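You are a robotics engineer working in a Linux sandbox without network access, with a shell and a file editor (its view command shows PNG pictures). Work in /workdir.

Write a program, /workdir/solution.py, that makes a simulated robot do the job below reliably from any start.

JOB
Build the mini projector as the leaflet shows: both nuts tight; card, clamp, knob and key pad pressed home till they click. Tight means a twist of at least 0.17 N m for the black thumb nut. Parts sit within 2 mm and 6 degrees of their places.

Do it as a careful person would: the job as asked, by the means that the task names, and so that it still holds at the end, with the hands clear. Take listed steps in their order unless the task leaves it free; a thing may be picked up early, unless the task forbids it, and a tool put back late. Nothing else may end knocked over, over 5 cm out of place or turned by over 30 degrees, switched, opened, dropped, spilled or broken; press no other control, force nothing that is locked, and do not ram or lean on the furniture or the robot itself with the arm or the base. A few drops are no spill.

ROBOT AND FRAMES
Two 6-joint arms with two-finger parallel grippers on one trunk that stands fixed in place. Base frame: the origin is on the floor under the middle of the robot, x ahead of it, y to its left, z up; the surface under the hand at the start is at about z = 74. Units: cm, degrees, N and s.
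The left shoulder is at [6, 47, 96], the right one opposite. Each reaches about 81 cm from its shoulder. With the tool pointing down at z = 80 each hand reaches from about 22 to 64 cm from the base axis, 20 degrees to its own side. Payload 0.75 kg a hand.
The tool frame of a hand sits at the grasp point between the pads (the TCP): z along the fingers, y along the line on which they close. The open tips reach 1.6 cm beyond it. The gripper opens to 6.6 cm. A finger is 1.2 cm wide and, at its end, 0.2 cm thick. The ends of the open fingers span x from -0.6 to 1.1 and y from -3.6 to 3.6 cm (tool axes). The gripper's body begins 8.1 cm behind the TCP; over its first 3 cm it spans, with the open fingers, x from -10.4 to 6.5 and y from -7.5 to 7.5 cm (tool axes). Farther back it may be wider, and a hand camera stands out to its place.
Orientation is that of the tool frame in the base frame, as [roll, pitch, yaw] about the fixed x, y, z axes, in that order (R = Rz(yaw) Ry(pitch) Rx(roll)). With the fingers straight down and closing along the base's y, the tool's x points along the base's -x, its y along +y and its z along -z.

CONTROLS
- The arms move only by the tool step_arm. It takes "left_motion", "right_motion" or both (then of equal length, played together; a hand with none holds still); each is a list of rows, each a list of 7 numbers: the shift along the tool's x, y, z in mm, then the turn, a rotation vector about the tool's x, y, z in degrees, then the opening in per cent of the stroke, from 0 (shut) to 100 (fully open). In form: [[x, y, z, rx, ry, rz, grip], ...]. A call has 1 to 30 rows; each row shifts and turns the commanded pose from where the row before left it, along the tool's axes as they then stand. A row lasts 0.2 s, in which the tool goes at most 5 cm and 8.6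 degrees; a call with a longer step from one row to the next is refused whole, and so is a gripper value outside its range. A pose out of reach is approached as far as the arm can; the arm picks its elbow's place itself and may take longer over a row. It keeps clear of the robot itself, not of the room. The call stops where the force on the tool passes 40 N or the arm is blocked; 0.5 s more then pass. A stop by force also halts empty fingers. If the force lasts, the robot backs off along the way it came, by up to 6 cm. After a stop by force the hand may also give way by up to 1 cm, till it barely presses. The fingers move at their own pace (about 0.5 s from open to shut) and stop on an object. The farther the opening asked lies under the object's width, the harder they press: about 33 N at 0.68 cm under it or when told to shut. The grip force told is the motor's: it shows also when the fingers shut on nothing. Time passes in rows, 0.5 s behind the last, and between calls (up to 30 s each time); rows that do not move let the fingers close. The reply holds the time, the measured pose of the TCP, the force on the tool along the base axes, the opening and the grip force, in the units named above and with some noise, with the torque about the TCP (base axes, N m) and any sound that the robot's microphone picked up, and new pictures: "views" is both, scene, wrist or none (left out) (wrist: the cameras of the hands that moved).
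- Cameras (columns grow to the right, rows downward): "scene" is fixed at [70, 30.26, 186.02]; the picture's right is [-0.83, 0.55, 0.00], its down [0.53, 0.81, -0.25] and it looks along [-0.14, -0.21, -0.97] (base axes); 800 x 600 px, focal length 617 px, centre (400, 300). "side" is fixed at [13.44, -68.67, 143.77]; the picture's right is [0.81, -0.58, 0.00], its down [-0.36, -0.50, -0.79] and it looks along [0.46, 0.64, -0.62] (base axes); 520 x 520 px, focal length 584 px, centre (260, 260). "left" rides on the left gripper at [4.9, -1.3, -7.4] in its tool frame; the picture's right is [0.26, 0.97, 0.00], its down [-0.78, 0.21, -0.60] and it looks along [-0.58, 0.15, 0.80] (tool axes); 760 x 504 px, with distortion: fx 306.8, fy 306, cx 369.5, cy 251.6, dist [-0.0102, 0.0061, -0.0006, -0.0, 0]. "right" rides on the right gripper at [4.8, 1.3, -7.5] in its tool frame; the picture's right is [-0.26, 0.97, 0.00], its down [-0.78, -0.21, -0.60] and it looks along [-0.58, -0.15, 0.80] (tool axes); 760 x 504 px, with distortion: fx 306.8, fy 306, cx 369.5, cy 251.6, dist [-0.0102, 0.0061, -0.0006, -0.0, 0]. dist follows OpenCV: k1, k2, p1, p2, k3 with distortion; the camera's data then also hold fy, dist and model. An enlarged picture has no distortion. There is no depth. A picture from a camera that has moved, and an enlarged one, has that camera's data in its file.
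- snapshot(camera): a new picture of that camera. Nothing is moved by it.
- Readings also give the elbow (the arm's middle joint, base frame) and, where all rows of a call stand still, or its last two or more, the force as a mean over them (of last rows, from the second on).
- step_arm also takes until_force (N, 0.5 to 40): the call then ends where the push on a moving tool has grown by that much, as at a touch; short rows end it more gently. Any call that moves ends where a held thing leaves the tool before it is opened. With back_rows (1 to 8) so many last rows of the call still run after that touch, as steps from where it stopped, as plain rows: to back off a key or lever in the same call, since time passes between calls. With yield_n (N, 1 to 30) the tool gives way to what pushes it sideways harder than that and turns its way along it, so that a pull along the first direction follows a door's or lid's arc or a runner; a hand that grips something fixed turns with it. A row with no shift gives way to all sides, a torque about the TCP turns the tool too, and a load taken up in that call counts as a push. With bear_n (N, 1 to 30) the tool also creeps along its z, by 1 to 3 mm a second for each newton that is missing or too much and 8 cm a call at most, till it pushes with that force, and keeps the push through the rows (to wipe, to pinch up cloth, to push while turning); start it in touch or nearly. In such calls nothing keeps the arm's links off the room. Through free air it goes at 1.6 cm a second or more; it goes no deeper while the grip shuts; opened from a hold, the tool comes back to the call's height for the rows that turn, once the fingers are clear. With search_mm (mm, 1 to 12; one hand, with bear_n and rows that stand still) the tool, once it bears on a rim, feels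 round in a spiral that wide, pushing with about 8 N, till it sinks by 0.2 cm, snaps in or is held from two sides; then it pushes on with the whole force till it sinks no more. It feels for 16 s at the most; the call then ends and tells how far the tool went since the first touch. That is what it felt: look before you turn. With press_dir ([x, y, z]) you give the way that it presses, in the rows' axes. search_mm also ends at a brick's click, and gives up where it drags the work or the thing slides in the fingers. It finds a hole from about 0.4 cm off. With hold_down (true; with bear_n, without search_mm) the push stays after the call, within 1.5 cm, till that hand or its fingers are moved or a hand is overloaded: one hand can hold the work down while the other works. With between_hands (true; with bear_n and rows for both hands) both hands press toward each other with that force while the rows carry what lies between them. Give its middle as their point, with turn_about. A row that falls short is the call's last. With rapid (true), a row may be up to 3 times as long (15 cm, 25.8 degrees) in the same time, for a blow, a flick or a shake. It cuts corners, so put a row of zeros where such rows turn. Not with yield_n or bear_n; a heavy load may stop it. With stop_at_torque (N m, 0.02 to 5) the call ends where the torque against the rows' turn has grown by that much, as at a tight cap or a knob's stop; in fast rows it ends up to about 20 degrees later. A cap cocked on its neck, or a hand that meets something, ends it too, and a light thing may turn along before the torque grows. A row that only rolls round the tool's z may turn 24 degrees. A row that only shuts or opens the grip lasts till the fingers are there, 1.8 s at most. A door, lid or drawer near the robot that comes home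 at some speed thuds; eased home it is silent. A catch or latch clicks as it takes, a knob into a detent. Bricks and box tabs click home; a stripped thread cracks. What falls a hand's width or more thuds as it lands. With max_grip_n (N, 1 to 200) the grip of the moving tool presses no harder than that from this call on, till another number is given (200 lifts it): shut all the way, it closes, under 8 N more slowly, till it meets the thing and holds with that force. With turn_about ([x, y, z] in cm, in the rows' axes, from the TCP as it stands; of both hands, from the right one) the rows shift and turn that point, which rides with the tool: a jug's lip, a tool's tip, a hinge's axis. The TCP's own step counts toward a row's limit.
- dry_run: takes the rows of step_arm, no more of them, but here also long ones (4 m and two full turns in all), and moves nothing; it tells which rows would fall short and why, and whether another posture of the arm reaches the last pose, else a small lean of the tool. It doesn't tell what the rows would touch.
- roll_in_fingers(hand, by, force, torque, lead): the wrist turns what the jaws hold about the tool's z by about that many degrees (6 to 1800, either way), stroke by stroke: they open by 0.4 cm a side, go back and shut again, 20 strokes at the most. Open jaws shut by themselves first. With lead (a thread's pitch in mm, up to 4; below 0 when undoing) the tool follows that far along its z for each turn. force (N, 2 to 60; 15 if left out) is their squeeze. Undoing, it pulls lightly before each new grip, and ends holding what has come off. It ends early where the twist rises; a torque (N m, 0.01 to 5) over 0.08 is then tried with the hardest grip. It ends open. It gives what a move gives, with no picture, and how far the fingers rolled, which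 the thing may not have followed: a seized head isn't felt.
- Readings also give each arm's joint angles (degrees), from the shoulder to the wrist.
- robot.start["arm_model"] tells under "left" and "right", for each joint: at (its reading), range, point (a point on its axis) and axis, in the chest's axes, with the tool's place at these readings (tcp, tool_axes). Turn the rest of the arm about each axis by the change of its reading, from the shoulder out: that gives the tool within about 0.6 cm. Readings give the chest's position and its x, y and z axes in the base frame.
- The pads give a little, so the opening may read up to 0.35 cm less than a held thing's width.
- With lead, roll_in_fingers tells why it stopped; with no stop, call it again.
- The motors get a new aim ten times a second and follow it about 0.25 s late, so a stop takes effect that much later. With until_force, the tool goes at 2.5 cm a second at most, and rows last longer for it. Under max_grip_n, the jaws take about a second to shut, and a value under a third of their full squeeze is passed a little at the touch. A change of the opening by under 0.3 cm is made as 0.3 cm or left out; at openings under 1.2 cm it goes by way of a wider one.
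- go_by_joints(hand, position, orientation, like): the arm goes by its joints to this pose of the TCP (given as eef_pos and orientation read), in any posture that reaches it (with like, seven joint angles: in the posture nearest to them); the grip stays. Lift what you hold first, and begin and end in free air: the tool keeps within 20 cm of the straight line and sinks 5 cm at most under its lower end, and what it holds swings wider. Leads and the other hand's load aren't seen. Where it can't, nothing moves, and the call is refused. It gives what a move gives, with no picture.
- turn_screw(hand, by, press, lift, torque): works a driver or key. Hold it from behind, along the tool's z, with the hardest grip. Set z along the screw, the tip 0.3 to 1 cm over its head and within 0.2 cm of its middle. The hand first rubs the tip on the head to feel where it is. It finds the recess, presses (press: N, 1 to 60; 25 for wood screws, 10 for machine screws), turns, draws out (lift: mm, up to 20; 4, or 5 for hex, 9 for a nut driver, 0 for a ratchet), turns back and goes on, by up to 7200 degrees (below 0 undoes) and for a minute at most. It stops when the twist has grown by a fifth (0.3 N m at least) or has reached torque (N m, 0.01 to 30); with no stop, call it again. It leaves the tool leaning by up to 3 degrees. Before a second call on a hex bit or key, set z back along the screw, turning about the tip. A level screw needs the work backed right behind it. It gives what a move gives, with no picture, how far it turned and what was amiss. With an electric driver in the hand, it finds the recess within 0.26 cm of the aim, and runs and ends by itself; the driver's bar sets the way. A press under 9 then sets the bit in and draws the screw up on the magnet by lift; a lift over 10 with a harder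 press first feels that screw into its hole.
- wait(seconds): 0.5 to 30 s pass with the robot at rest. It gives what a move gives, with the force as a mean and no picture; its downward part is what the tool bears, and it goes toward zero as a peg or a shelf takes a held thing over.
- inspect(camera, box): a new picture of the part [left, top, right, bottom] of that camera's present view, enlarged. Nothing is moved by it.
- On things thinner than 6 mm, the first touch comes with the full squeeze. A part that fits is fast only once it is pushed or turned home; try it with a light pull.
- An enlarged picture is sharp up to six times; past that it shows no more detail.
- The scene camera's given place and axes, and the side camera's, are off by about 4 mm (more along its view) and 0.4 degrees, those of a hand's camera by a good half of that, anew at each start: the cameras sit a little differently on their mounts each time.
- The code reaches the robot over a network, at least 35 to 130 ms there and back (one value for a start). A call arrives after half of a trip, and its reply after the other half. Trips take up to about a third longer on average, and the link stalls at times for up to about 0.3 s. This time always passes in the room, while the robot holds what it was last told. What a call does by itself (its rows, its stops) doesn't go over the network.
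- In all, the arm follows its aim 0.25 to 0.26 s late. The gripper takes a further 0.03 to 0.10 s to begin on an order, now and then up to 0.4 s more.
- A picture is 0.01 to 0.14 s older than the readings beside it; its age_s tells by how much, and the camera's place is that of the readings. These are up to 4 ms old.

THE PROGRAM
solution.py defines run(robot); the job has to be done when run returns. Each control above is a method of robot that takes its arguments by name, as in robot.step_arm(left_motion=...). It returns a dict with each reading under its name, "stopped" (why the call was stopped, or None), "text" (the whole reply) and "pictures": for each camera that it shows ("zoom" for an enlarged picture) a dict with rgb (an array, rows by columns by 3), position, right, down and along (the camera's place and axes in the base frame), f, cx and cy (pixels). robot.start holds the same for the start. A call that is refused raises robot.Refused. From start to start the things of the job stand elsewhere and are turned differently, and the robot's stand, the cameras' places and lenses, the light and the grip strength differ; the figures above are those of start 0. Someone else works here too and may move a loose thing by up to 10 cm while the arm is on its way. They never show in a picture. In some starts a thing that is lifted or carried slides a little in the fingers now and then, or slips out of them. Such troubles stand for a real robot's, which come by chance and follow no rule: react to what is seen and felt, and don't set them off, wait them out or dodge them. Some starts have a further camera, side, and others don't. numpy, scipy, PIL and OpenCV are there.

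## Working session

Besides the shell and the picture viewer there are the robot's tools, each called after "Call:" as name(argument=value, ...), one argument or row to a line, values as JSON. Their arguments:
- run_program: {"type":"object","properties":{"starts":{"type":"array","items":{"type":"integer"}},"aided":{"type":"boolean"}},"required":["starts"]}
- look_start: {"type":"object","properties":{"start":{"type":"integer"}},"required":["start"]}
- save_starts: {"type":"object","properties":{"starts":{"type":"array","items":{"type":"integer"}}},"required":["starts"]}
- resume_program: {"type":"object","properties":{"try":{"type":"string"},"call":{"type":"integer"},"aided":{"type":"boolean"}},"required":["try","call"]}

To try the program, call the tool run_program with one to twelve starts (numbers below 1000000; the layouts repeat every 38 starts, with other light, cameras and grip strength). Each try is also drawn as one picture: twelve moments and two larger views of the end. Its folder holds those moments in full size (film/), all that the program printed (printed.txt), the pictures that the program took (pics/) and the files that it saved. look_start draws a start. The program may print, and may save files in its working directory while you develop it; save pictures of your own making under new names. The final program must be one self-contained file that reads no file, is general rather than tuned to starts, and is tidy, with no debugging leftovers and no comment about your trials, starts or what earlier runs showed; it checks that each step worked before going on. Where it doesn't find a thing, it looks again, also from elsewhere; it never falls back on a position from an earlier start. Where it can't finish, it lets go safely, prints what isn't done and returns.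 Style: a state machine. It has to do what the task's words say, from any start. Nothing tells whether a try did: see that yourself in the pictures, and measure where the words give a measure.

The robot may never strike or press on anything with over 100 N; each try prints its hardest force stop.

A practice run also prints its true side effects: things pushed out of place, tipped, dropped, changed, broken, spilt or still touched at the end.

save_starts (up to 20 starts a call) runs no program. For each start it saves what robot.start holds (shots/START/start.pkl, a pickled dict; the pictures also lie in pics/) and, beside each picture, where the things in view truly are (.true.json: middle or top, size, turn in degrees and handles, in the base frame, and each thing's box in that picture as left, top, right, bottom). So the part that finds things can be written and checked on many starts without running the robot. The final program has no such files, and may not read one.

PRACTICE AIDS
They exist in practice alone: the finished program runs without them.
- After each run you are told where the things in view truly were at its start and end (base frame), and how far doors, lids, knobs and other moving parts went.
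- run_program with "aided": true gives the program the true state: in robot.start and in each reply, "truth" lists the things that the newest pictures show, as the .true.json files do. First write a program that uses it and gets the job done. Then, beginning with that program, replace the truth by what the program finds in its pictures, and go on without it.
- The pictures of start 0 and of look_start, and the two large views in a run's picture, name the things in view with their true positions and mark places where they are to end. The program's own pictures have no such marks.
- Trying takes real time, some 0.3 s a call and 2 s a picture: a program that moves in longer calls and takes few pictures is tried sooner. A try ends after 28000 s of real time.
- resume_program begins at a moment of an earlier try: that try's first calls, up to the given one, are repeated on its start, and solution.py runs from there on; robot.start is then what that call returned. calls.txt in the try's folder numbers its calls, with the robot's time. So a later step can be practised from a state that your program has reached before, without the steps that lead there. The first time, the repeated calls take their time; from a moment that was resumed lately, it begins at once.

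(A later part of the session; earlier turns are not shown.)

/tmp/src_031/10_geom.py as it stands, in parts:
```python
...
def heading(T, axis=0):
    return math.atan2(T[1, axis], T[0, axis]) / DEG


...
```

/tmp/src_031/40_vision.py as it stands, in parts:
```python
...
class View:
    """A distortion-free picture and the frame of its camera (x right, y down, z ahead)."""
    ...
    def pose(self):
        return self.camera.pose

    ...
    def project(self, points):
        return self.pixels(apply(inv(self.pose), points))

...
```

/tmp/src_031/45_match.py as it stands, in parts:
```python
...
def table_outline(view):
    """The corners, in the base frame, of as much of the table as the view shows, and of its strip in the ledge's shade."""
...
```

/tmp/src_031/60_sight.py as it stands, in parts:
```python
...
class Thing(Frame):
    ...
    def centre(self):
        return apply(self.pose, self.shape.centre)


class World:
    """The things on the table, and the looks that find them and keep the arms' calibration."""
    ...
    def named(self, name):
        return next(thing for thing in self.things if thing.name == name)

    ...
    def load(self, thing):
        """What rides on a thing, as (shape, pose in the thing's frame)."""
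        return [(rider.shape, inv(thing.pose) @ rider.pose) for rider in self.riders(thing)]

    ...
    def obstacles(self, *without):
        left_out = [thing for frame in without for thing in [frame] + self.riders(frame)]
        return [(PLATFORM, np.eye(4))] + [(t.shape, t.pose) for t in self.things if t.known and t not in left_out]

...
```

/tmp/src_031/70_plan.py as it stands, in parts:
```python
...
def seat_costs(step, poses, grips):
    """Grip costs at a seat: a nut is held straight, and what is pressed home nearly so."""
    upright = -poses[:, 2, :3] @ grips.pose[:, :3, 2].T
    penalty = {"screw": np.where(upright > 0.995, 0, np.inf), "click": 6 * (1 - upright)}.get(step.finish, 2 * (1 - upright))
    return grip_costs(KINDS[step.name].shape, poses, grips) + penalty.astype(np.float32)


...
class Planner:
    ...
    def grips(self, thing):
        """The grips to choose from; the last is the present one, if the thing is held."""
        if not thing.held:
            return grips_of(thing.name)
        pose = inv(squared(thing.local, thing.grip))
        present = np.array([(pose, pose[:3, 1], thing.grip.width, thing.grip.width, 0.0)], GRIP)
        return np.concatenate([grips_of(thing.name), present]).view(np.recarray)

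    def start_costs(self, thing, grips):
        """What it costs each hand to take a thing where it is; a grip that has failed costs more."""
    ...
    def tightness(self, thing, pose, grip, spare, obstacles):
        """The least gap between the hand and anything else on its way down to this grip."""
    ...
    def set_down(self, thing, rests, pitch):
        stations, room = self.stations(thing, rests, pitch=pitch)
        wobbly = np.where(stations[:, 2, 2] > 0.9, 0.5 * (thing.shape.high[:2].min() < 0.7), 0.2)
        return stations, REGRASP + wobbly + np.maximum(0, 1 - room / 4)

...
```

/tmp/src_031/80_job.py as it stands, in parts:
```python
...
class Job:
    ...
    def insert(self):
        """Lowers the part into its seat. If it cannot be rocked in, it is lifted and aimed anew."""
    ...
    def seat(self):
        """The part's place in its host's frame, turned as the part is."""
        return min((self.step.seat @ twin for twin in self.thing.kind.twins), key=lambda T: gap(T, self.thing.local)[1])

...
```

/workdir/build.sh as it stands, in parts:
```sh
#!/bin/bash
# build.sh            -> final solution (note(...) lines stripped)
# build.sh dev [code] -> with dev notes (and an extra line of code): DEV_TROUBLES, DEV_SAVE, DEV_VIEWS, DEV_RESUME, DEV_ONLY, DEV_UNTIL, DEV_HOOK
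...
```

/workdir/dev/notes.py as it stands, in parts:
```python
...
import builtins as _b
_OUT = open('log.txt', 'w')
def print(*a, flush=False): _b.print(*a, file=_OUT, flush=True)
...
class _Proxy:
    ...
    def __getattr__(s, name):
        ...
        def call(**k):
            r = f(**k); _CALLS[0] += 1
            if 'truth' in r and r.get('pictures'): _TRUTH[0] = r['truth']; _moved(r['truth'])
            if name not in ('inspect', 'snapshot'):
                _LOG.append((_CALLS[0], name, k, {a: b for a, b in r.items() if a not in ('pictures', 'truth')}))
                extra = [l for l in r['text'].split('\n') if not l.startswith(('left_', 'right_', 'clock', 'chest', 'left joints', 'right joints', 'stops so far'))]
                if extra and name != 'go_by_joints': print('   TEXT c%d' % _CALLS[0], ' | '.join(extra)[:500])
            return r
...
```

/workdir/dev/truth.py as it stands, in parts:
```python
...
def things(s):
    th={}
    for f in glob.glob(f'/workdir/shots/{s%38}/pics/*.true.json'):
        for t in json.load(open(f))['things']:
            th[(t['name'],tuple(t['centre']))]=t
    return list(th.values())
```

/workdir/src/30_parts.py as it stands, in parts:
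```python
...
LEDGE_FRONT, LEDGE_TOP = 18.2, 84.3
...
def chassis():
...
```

View /tmp/a.png

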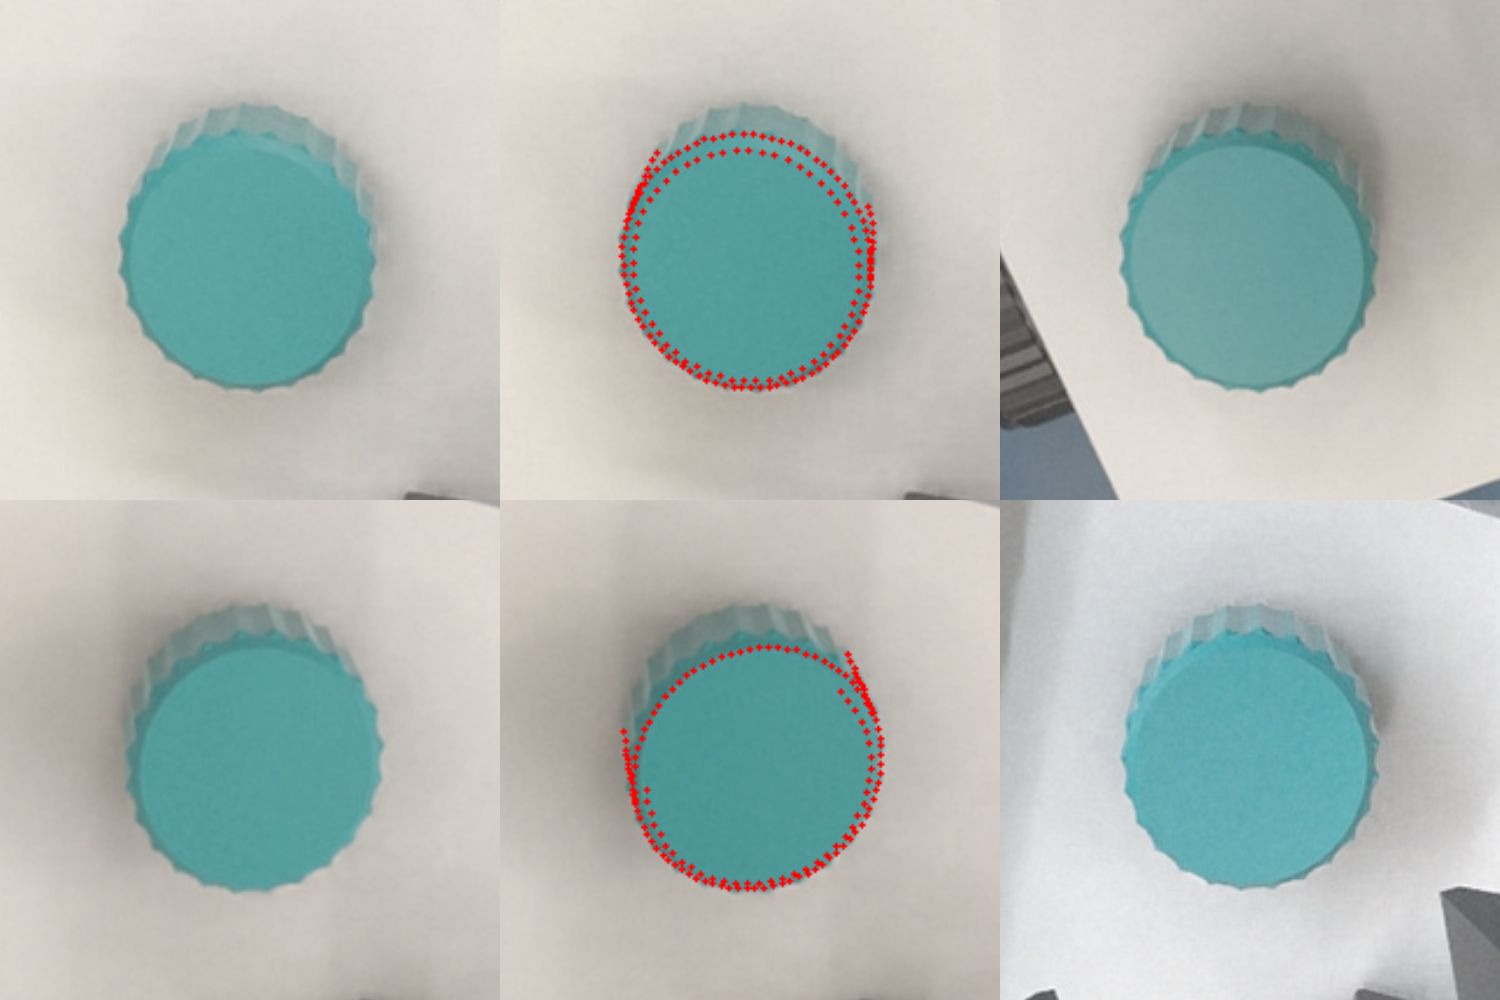

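```bash
cd /workdir; for s in 12 18 17; do grep -B12 "does not sit" runs/031_start$s/log.txt | grep "VERIFY #\|does not\|see.*\(lens\|speaker\)" | cut -c1-120; done; echo; grep -h "SEATED" runs/031_start*/log.txt | grep -v nut | awk '{n=$2; if($3=="plate") {s=$4" "$5" "$6} else s=$3" "$4" "$5; gsub(/[\[\]]/,"",s); split(s,a," "); c[n]++; for(i=1;i<=3;i++){m[n,i]+=a[i]; if((a[i]<0?-a[i]:a[i])>x[n,i]) x[n,i]=(a[i]<0?-a[i]:a[i])}} END{for(n in c) printf "%s n=%d mean %.1f %.1f %.1f max %.1f %.1f %.1f\n",n,c[n],m[n,1]/c[n],m[n,2]/c[n],m[n,3]/c[n],x[n,1],x[n,2],x[n,3]}'; echo; grep -B12 -A3 "not on its stud" runs/031_start5/log.txt | cut -c1-170;  grep -B16 -A2 "not on its stud" runs/031_start14/log.txt | cut -c1-170
```

```text
   see #140 lens 0.34 d=[1.0 5.4 -4.5] [-4.5 0.9 0.4] err [0 7 -7]
   VERIFY #142 lens snug 0.13 loose 0.51 [-0.6 1.4 0.8] [-12.5 4.6 -0.4]
   VERIFY #144 lens snug 0.11 loose 0.49 [-0.7 1.4 0.6] [-12.5 8.1 -0.8]
verify: the lens does not sit in its place
   see #136 lens 0.41 d=[3.3 -0.4 3.2] [4.3 6.3 -1.7] err [1 3 -4]
   VERIFY #138 lens snug 0.10 loose 0.38 [4.3 -2.0 1.2] [-2.2 15.6 -2.9]
   VERIFY #140 lens snug 0.09 loose 0.46 [1.0 -0.3 7.1] [4.1 17.5 -2.1]
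   VERIFY #142 lens snug 0.12 loose 0.48 [0.6 -0.8 6.8] [-1.9 21.1 -0.4]
verify: the lens does not sit in its place
   see #39 speaker 0.53 d=[0.0 0.0 0.0] [0.3 -0.0 -0.6] err [-1 0 0]
   VERIFY #41 speaker snug 0.40 loose 0.50 [-0.6 -1.5 2.0] [-5.6 1.9 0.2]
   VERIFY #43 speaker snug 0.40 loose 0.44 [1.2 -1.2 2.6] [-3.0 -4.9 0.1]
verify: the speaker does not sit in its place

orange n=11 mean -0.2 -0.1 0.0 max 0.7 1.0 0.0
funnel n=11 mean -0.2 -0.1 0.0 max 1.0 1.0 0.0
fan n=11 mean -0.2 -0.1 0.0 max 1.0 1.2 0.0
mirror n=11 mean -0.1 -0.0 0.0 max 1.0 1.0 0.0
board n=11 mean -0.0 0.1 0.2 max 1.0 1.0 0.2
white n=22 mean 0.0 -0.1 0.1 max 1.0 0.7 2.0
speaker n=11 mean 0.1 0.0 0.0 max 1.0 1.2 0.0
card n=11 mean -0.3 -0.1 0.1 max 0.9 0.9 0.1
lens n=11 mean 0.0 0.2 0.2 max 1.0 0.9 0.2
clamp n=10 mean -0.2 0.1 0.0 max 1.0 1.0 0.0
lamp n=11 mean -0.0 0.1 -0.1 max 0.8 1.3 0.1
cover n=9 mean 0.0 -0.4 -0.5 max 1.0 1.0 0.5
blue n=11 mean -0.2 -0.2 0.0 max 1.0 1.2 0.0

   TRUTH c650 blue picture panel [33.9 4.7 77.0] -> [36.0 7.1 77.0] tilt 0 yaw 2.0
   TRUTH c650 grooved lens plate [35.3 4.9 77.0] -> [37.5 7.1 77.0] tilt 0 yaw 2.0
   TRUTH c650 green framed mirror [39.3 5.1 77.0] -> [41.4 7.3 77.0] tilt 0 yaw 47.0
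   TRUTH c650 cooling fan [27.4 -1.6 76.8] -> [29.2 1.1 76.8] tilt 0 yaw -178.0
   TRUTH c650 green main board [31.1 -1.5 76.3] -> [32.9 1.1 76.3] tilt 0 yaw 2.0
   TRUTH c650 speaker [35.2 -1.1 75.9] -> [37.2 1.2 75.9] tilt 0 yaw -178.0
   TRUTH c650 projector lens [39.8 -1.9 77.4] -> [41.7 0.2 77.4] tilt 22 yaw 2.0
   TRUTH c650 white projector cover [33.6 2.2 79.0] -> [35.7 4.6 79.0] tilt 0 yaw 2.0
   TRUTH c650 red driver card [30.6 -0.4 76.8] -> [32.5 2.1 76.8] tilt 0 yaw 1.0
   TRUTH c650 yellow lens clamp [39.6 0.6 77.2] -> [41.6 2.8 77.2] tilt 0 yaw -178.0
   TRUTH c650 black thumb nut [41.5 7.9 80.6] -> [43.9 9.9 80.6] tilt 0 yaw -2.0
   see #199 projector 0.37 d=[21.4 -0.3 -0.1] [-0.0 -0.0 -3.0] 
screw: the nut is not on its stud
   servo [-0.8 -1.7 -5.6] [-0.7 -1.8 -5.5] [-0.7 -1.8 -5.5]
RECOVER t=1015 cpu=46 c655
CHOOSE t=1019 cpu=46 c658
   servo [-0.1 -0.2 0.7] [1.0 -0.2 0.8]
   grip 2.08 of 2.20 f=31.4
LIFT t=985 cpu=46 c633
CARRY t=988 cpu=46 c634
   see #207 nut 0.32 d=[1.9 -0.2 -4.3] [1.0 -1.7 -0.0] err [27 189 47]
   see #208 projector 0.54 d=[-0.6 0.4 -0.4] [-0.1 -0.4 0.1] 
INSERT t=992 cpu=46 c636
   servo [-0.6 0.5 -1.9]
   see #209 nut 0.33 d=[0.9 0.1 -1.7] [0.1 -0.7 0.3] err [29 191 23]
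   see #210 projector 0.47 d=[0.2 0.1 -0.4] [-0.0 -0.4 0.1] 
   servo [-0.8 0.5 0.3] [0.4 0.2 0.5] [0.6 0.9 -1.5]
   DOWN h 0.66 of 1.00 xy[0.5 0.9] F[-0 2 9] 
   see #211 nut 0.35 d=[0.4 0.2 -0.8] [0.8 -0.4 -0.2] err [25 189 7]
RELEASE t=997 cpu=46 c642
SCREW t=998 cpu=46 c643
   see #212 projector 0.78 d=[-0.3 -0.4 0.0] [-0.2 0.1 0.2] 
screw: the nut is not on its stud
RECOVER t=1004 cpu=47 c648
CHOOSE t=1007 cpu=47 c651
```

```bash
cd /workdir; grep -B22 -A12 "c401 heard" runs/031_start11/log.txt | cut -c1-170; echo; grep -B14 -A16 "c81 stopped" runs/031_start13/log.txt | cut -c1-200
```

```text
   see #140 lens 0.33 d=[-0.4 0.9 0.6] [-4.5 -1.6 0.4] err [-0 2 -1]
RELEASE t=576 cpu=36 c378
VERIFY t=580 cpu=36 c381
   TRUTH c382 projector lens [27.7 -12.3 75.8] -> [26.8 9.5 77.4] tilt 22 yaw -166.0
   see #141 chassis 0.60 d=[0.3 0.2 0.1] [0.2 0.0 -0.0] err [1 1 1]
   VERIFY #142 lens snug 0.44 loose 0.46 [-0.7 -0.0 -1.1] [0.5 -3.3 -0.5]
   SEATED lens [0.5 0.4 0.2]
CHOOSE t=580 cpu=36 c382
   plan clamp right w4.8 lean38->(24,-36)52 + right w4.8 lean78->(28,7)12
APPROACH t=589 cpu=37 c384
   see #143 clamp 0.57 d=[3.3 0.1 1.5] [0.1 -1.4 -0.2] err [3 2 1]
GRASP t=596 cpu=37 c388
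   servo [-0.9 -1.8 -1.4]
   see #144 clamp 0.56 d=[0.9 -0.4 -0.1] [0.1 -0.9 0.2] err [3 1 -0]
   servo [-0.9 -2.1 -1.6] [-0.0 -0.7 -0.2]
   grip 4.71 of 4.80 f=32.8
LIFT t=603 cpu=37 c393
CARRY t=606 cpu=37 c394
   see #145 clamp 0.52 d=[0.0 -0.1 1.1] [-0.3 0.9 0.3] err [4 1 0]
SET_DOWN t=611 cpu=37 c397
   servo [0.3 1.5 0.6] [-0.4 1.0 0.7] [-0.5 1.1 -2.9]
RELEASE t=616 cpu=37 c400
   TEXT c401 heard: thud
   TEXT c402 heard: thud
CHOOSE t=619 cpu=37 c402
   plan clamp right w4.8 lean12->(28,7)12
APPROACH t=619 cpu=38 c402
   TRUTH c404 yellow lens clamp [37.0 -16.3 74.6] -> [-57.6 -39.4 0.6] tilt 90 yaw 67.0
   see #146 clamp 0.00 d=[-1.2 0.9 -0.0] [-0.0 -0.0 -0.2] err [815 34 758]
approach: the clamp is not where it was
RECOVER t=622 cpu=38 c405
CHOOSE t=624 cpu=38 c407
SURVEY t=624 cpu=38 c407
SWEEP t=628 cpu=38 c410
sweep: cannot find the clamp

SET_DOWN t=97 cpu=15 c65
   servo [1.3 2.5 1.7] [1.7 2.8 1.8] [0.8 2.4 -2.8]
RELEASE t=102 cpu=15 c68
CHOOSE t=106 cpu=15 c70
   plan chassis right w0.8 lean25->(38,-0)25
APPROACH t=106 cpu=15 c70
   TRUTH c73 yellow lens clamp [36.4 -0.8 74.6] -> [38.5 -20.5 74.6] tilt 90 yaw 30.0
   see #18 chassis 0.71 d=[0.6 0.5 0.2] [-0.2 -0.0 -0.3] err [12 2 1]
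GRASP t=116 cpu=15 c74
   servo [-2.0 -1.7 2.0]
   see #19 chassis 0.65 d=[0.5 0.5 0.3] [0.1 -0.0 -0.3] err [12 2 1]
   servo [-0.8 -1.9 -1.6] [0.3 -2.9 -5.2] [0.3 -2.6 -3.6]
   grip 0.79 of 0.81 f=30.0
LIFT t=127 cpu=15 c80
   TEXT c81 stopped in row 9 (right hand): the arm was blocked; the commanded pose is now the measured one
lift: the right arm stopped in row 9 (right hand): the arm was blocked; the commanded pose is now the measured one
RECOVER t=129 cpu=15 c81
   TEXT c83 stopped in row 6 (right hand): the arm was blocked; the commanded pose is now the measured one
recover: the right arm stopped in row 6 (right hand): the arm was blocked; the commanded pose is now the measured one
RECOVER t=132 cpu=15 c83
CHOOSE t=135 cpu=15 c85
   plan chassis right w0.8 lean17->(38,-0)25
choose: a pose is out of reach
RECOVER t=135 cpu=15 c85
recover: a pose is out of reach
RECOVER t=136 cpu=15 c86
recover: a pose is out of reach
RECOVER t=137 cpu=15 c87
recover: a pose is out of reach
RECOVER t=138 cpu=15 c88
recover: a pose is out of reach
```

```bash
cd /workdir/dev; cat > ld.py <<'EOF'
# load a saved job state: job=state('031_start18', call=None)
import sys,glob,re,types,os,numpy as np
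src=''.join(open(f).read() for f in sorted(glob.glob('/workdir/src/[1-9]*.py')))+open('/workdir/dev/notes.py').read().replace("_OUT = open('log.txt', 'w')","_OUT = __import__('sys').stdout")
import __main__
exec(compile(src,'solution','exec'),__main__.__dict__)
G=__main__.__dict__
def state(run,call=None):
    fs=sorted(glob.glob('/workdir/runs/%s/s*.pkl'%run),key=lambda f:int(re.findall(r's(\d+)\.pkl',f)[0]))
    f=[x for x in fs if call is None or int(re.findall(r's(\d+)\.pkl',x)[0])<=call][-1]
    proxy=G['_Proxy'](types.SimpleNamespace(start={},Refused=KeyError))
    job,proxy.start,c=G['_load'](f,proxy); G['_J'][0]=job; print('state',c)
    for v in proxy.start['pictures'].values(): v['rgb']=np.zeros(v['shape'],np.uint8)
    return job
EOF
cat > /tmp/d3.py <<'EOF'
import sys; sys.path.insert(0,'/workdir/dev')
from ld import state
j=state('031_start11',383); print(j.world.table.round(0).tolist())
import pickle
st=pickle.load(open('/workdir/shots/11/start.pkl','rb')); v=View(st['pictures']['scene'],j.world.cameras['scene']); im=v.rgb.copy()
P=v.project(np.c_[j.world.table,np.full(len(j.world.table),74)]).astype(np.int32); cv2.polylines(im,[P],True,(255,0,0)); cv2.circle(im,tuple(v.project(np.array([24,-36,74])).astype(int).tolist()),5,(255,255,0))
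cv2.imwrite('/tmp/a.png',im[...,::-1])
j=state('031_start18'); w=j.world; P=j.planner; t=w.named('cover'); print(t.centre,heading(t.pose),j.chassis.pose[:2,3],heading(j.chassis.pose),t.moves)
step=j.steps[0]; g=P.grips(t); goals=j.chassis.pose@step.seat@np.array(t.kind.twins); gc=seat_costs(step,goals,g); sc=P.start_costs(t,g); ob=w.obstacles(t)
for h in (0,1):
    print('seat',[(int(i),round(float(gc[h,0,i]),1),round(P.tightness(t,goals[0],g[i],.4,ob),2)) for i in np.argsort(gc[h,0])[:8]])
    print('start',[(int(i),round(float(sc[h,0,i]),1),round(P.tightness(t,t.pose,g[i],.7,ob),2)) for i in np.argsort(sc[h,0])[:8]])
S,toll=P.set_down(t,t.kind.rests[:1],4.0); print(len(S),np.unique(S[:,:2,3],axis=0).tolist())
print([(x.name,x.centre[:2].round(0).tolist()) for x in w.things if x.known and not x.parent]); print(w.table.round(0).tolist())
EOF
export OMP_NUM_THREADS=1; python /tmp/d3.py 2>&1 | cut -c1-700 | sed 's/np.float[0-9]*//g'
```

```text
state 382
[[93.0, -27.0], [93.0, -12.0], [93.0, 11.0], [93.0, 15.0], [90.0, 18.0], [77.0, 35.0], [46.0, 72.0], [45.0, 73.0], [45.0, 73.0], [44.0, 73.0], [37.0, 73.0], [34.0, 73.0], [34.0, 73.0], [15.0, 69.0], [15.0, -46.0], [28.0, -46.0], [32.0, -46.0], [48.0, -46.0], [80.0, -46.0], [81.0, -46.0], [81.0, -46.0], [82.0, -45.0], [89.0, -36.0], [91.0, -33.0], [93.0, -31.0], [93.0, -31.0], [93.0, -30.0]]
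state 464
[ 69.37673376 -29.95891186  77.44997718] 52.19671164127303 [41.45794887  6.16346921] -120.97382671567027 0
seat [(33, 0.1, 0.6), (32, 0.1, 0.6), (31, 0.2, 0.6), (30, 0.2, 0.6), (35, 0.5, 0.6), (34, 0.6, 0.6), (28, 0.7, 0.6), (29, 0.7, 0.6)]
start [(0, inf, -1.0), (1, inf, -1.0), (2, inf, -1.0), (3, inf, -1.0), (4, inf, -1.0), (5, inf, -1.0), (6, inf, -1.0), (7, inf, -1.0)]
seat [(37, 0.9, 0.6), (39, 1.6, 0.6), (0, inf, -1.0), (1, inf, -1.0), (4, inf, -1.0), (5, inf, -1.0), (2, inf, -1.0), (3, inf, -1.0)]
start [(27, 1.3, 0.6), (26, 1.4, 0.6), (24, 1.7, 0.6), (25, 1.7, 0.6), (22, 2.6, 0.6), (23, 2.7, 0.6), (29, 3.8, 0.6), (0, inf, -1.0)]
12 [[40.0, 40.0], [40.0, 44.0], [44.0, 40.0], [44.0, 44.0]]
[('leaflet', [82.0, 7.0]), ('cover', [69.0, -30.0]), ('chassis', [41.0, 6.0]), ('rack', [56.0, 32.0]), ('stand', [46.0, 26.0]), ('cradle', [46.0, -11.0]), ('nut', [42.0, -24.0]), ('keypad', [54.0, -29.0]), ('knob', [55.0, -14.0]), ('nut', [54.0, -39.0])]
[[98.0, 56.0], [98.0, 58.0], [96.0, 59.0], [81.0, 68.0], [78.0, 70.0], [50.0, 70.0], [36.0, 70.0], [34.0, 70.0], [31.0, 70.0], [29.0, 70.0], [29.0, 70.0], [29.0, 69.0], [28.0, 68.0], [28.0, 67.0], [28.0, -9.0], [28.0, -35.0], [31.0, -37.0], [39.0, -42.0], [46.0, -47.0], [48.0, -48.0], [51.0, -50.0], [52.0, -50.0], [52.0, -50.0], [55.0, -50.0], [64.0, -50.0], [69.0, -50.0], [93.0, -50.0], [95.0, -48.0], [96.0, -47.0], [97.0, -46.0], [97.0, -46.0], [97.0, -44.0], [97.0, -41.0], [97.0, -38.0]]
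```

View /tmp/a.png

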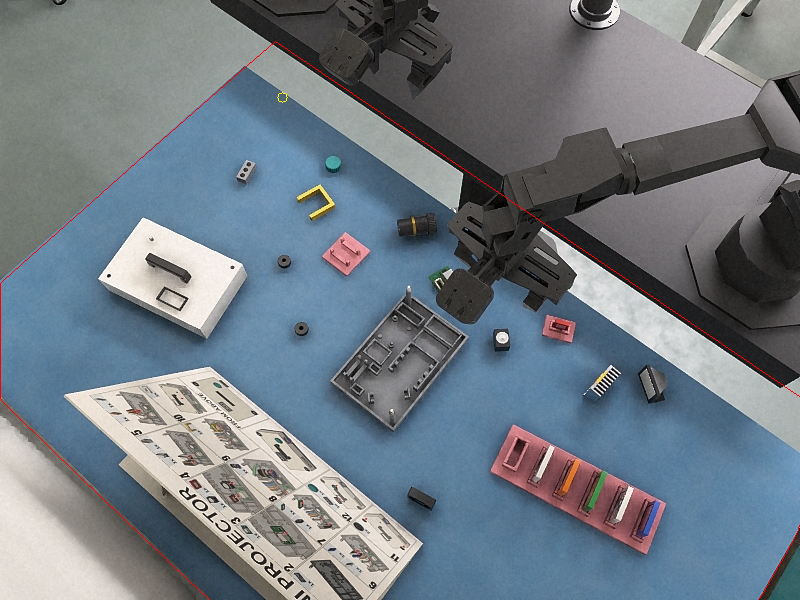

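```bash
cd /workdir; python - <<'EOF'
import pickle,numpy as np
for s,cs,h in ((13,(80,81,82,83,84,85),'right'),(6,(83,84,85,86,87,88,89,90,91,92),'left')):
    L=pickle.load(open(f'runs/031_start{s}/log.pkl','rb'))
    for c,n,k,r in L:
        if c in cs: 
            m=np.array(k.get(h+'_motion',[[0]*7]))
            print(c,n[:4],len(m),np.abs(m[:,:3]).max(0).round(0),m[:,:3].sum(0).round(0),r[h+'_eef_pos'],r[h+'_joint angles'],r[h+'_contact_force'],r[h+'_wrist_torque'],r['clock'])
EOF
grep -A3 "c84 stopped" runs/031_start6/log.txt | head -2; grep "plan chassis" runs/031_start6/log.txt; python - <<'EOF'
import sys; sys.path.insert(0,'/workdir/dev')
from t_plan import *
out=[]
for s in range(38):
    st=pickle.load(open(f'/workdir/shots/{s}/start.pkl','rb')); w=World(types.SimpleNamespace(start=st)); v=View(st['pictures']['scene'],w.cameras['scene'])
    p=table_outline(v); p=p[p[:,0]!=LEDGE_FRONT-3]
    out.append('%d:%.1f/%.1f'%(s,np.sort(p[:,0])[20],min(t['centre'][0] for t in things(s))))
print(' '.join(out))
EOF
```

```text
80 step 2 [0. 0. 0.] [0. 0. 0.] [51.73, -3.17, 76.71] [49.7, 64.2, 0.0, 42.7, -22.2, 60.6, -126.3] [-1.5, -1.9, 7.3] [-0.07, 0.1, -0.12] 126.7
81 step 9 [13.  1. 23.] [  51.    1. -103.] [50.41, -4.39, 78.2] [49.8, 64.3, 0.0, 38.5, -19.9, 71.1, -130.4] [-1.6, -2.0, -5.1] [-0.06, 0.02, 0.0] 129.2
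82 step 2 [0. 0. 0.] [0. 0. 0.] [50.39, -4.41, 78.07] [49.8, 64.4, 0.0, 38.5, -19.8, 71.1, -130.4] [-1.6, -1.5, -4.5] [-0.06, 0.05, 0.01] 130.2
83 step 6 [15.  3. 38.] [  36.    9. -104.] [49.46, -5.35, 79.65] [49.8, 65.1, 0.0, 33.8, -18.8, 80.1, -133.9] [0.5, -0.1, -4.8] [-0.03, 0.03, -0.01] 132.0
84 step 2 [0. 0. 0.] [0. 0. 0.] [49.44, -5.37, 79.59] [49.8, 65.1, 0.0, 33.8, -18.8, 80.1, -133.9] [-0.6, -1.0, -5.6] [-0.03, 0.04, 0.0] 133.0
85 step 6 [12.  4. 38.] [ 21.  15. -88.] [48.84, -5.9, 82.98] [49.8, 67.0, 0.0, 23.6, -18.2, 92.0, -137.6] [9.1, 11.1, -9.0] [0.03, 0.01, -0.02] 134.8
83 step 2 [0. 0. 0.] [0. 0. 0.] [51.37, 1.48, 76.9] [39.0, 64.0, 0.0, 43.5, 24.0, 57.1, 120.1] [0.8, -0.3, 2.6] [0.15, 0.12, -0.01] 145.5
84 step 9 [14.  3. 22.] [ 54.  -4. -97.] [49.88, 2.65, 78.21] [39.2, 62.7, 0.0, 42.3, 21.6, 65.4, 124.0] [1.0, -0.9, -4.7] [0.05, 0.03, 0.03] 148.1
85 step 2 [0. 0. 0.] [0. 0. 0.] [49.84, 2.68, 78.12] [39.2, 62.8, 0.0, 42.4, 21.6, 65.3, 124.0] [0.4, -0.9, -4.5] [0.04, 0.05, 0.0] 149.0
86 step 6 [21.  2. 36.] [ 46.   7. -99.] [48.8, 3.62, 79.62] [39.2, 62.6, 0.0, 39.3, 20.2, 73.6, 127.5] [0.7, -1.2, -4.7] [0.03, -0.01, 0.0] 150.8
87 step 2 [0. 0. 0.] [0. 0. 0.] [48.8, 3.62, 79.59] [39.2, 62.6, 0.0, 39.3, 20.2, 73.5, 127.5] [0.5, 0.3, -4.3] [0.06, 0.02, 0.01] 151.7
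88 step 6 [18.  4. 36.] [ 38.  14. -98.] [48.59, 3.78, 87.49] [39.2, 58.5, 0.0, 32.0, 19.4, 84.9, 131.6] [0.6, -0.3, -6.4] [-0.01, -0.02, -0.04] 153.5
89 step 1 [1. 2. 2.] [-1.  2. -2.] [48.45, 3.87, 88.27] [39.2, 58.4, 0.0, 30.7, 19.4, 86.5, 132.0] [-0.6, 0.6, -6.9] [0.05, -0.07, -0.03] 154.3
90 go_b 1 [0 0 0] [0 0 0] [48.51, 3.9, 88.3] [39.2, 58.5, 0.0, 30.5, 19.1, 86.6, 132.1] [4.1, -2.6, -5.3] [0.01, 0.02, 0.01] 155.1
91 step 6 [14. 28. 10.] [-23. 105.  34.] [37.55, 5.09, 84.75] [46.3, 31.4, 0.0, 90.1, 26.4, 43.9, 119.6] [1.6, -2.5, -5.8] [0.11, 0.03, 0.0] 156.8
   TEXT c84 stopped in row 9 (left hand): the arm was blocked; the commanded pose is now the measured one
lift: the left arm stopped in row 9 (left hand): the arm was blocked; the commanded pose is now the measured one
   plan chassis left w0.8 lean25->(38,4)25
   plan chassis left w0.8 lean18->(38,4)25
0:22.1/27.4 1:19.2/20.1 2:24.1/30.2 3:18.0/24.7 4:18.7/30.6 5:19.6/23.6 6:27.4/33.2 7:27.7/35.7 8:18.3/24.8 9:22.5/28.6 10:15.2/19.7 11:23.6/28.4 12:23.9/29.3 13:28.9/36.1 14:19.5/24.9 15:23.5/29.0 16:22.9/28.1 17:23.7/33.2 18:27.9/34.6 19:18.2/24.6 20:19.7/25.9 21:18.5/20.7 22:17.8/23.3 23:20.1/20.3 24:27.7/33.5 25:28.6/34.0 26:13.9/21.0 27:13.8/24.3 28:18.7/23.3 29:18.4/22.3 30:22.6/31.1 31:17.7/23.9 32:22.9/30.1 33:23.0/29.7 34:23.2/28.0 35:17.5/23.7 36:23.8/27.1 37:19.4/24.3
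```

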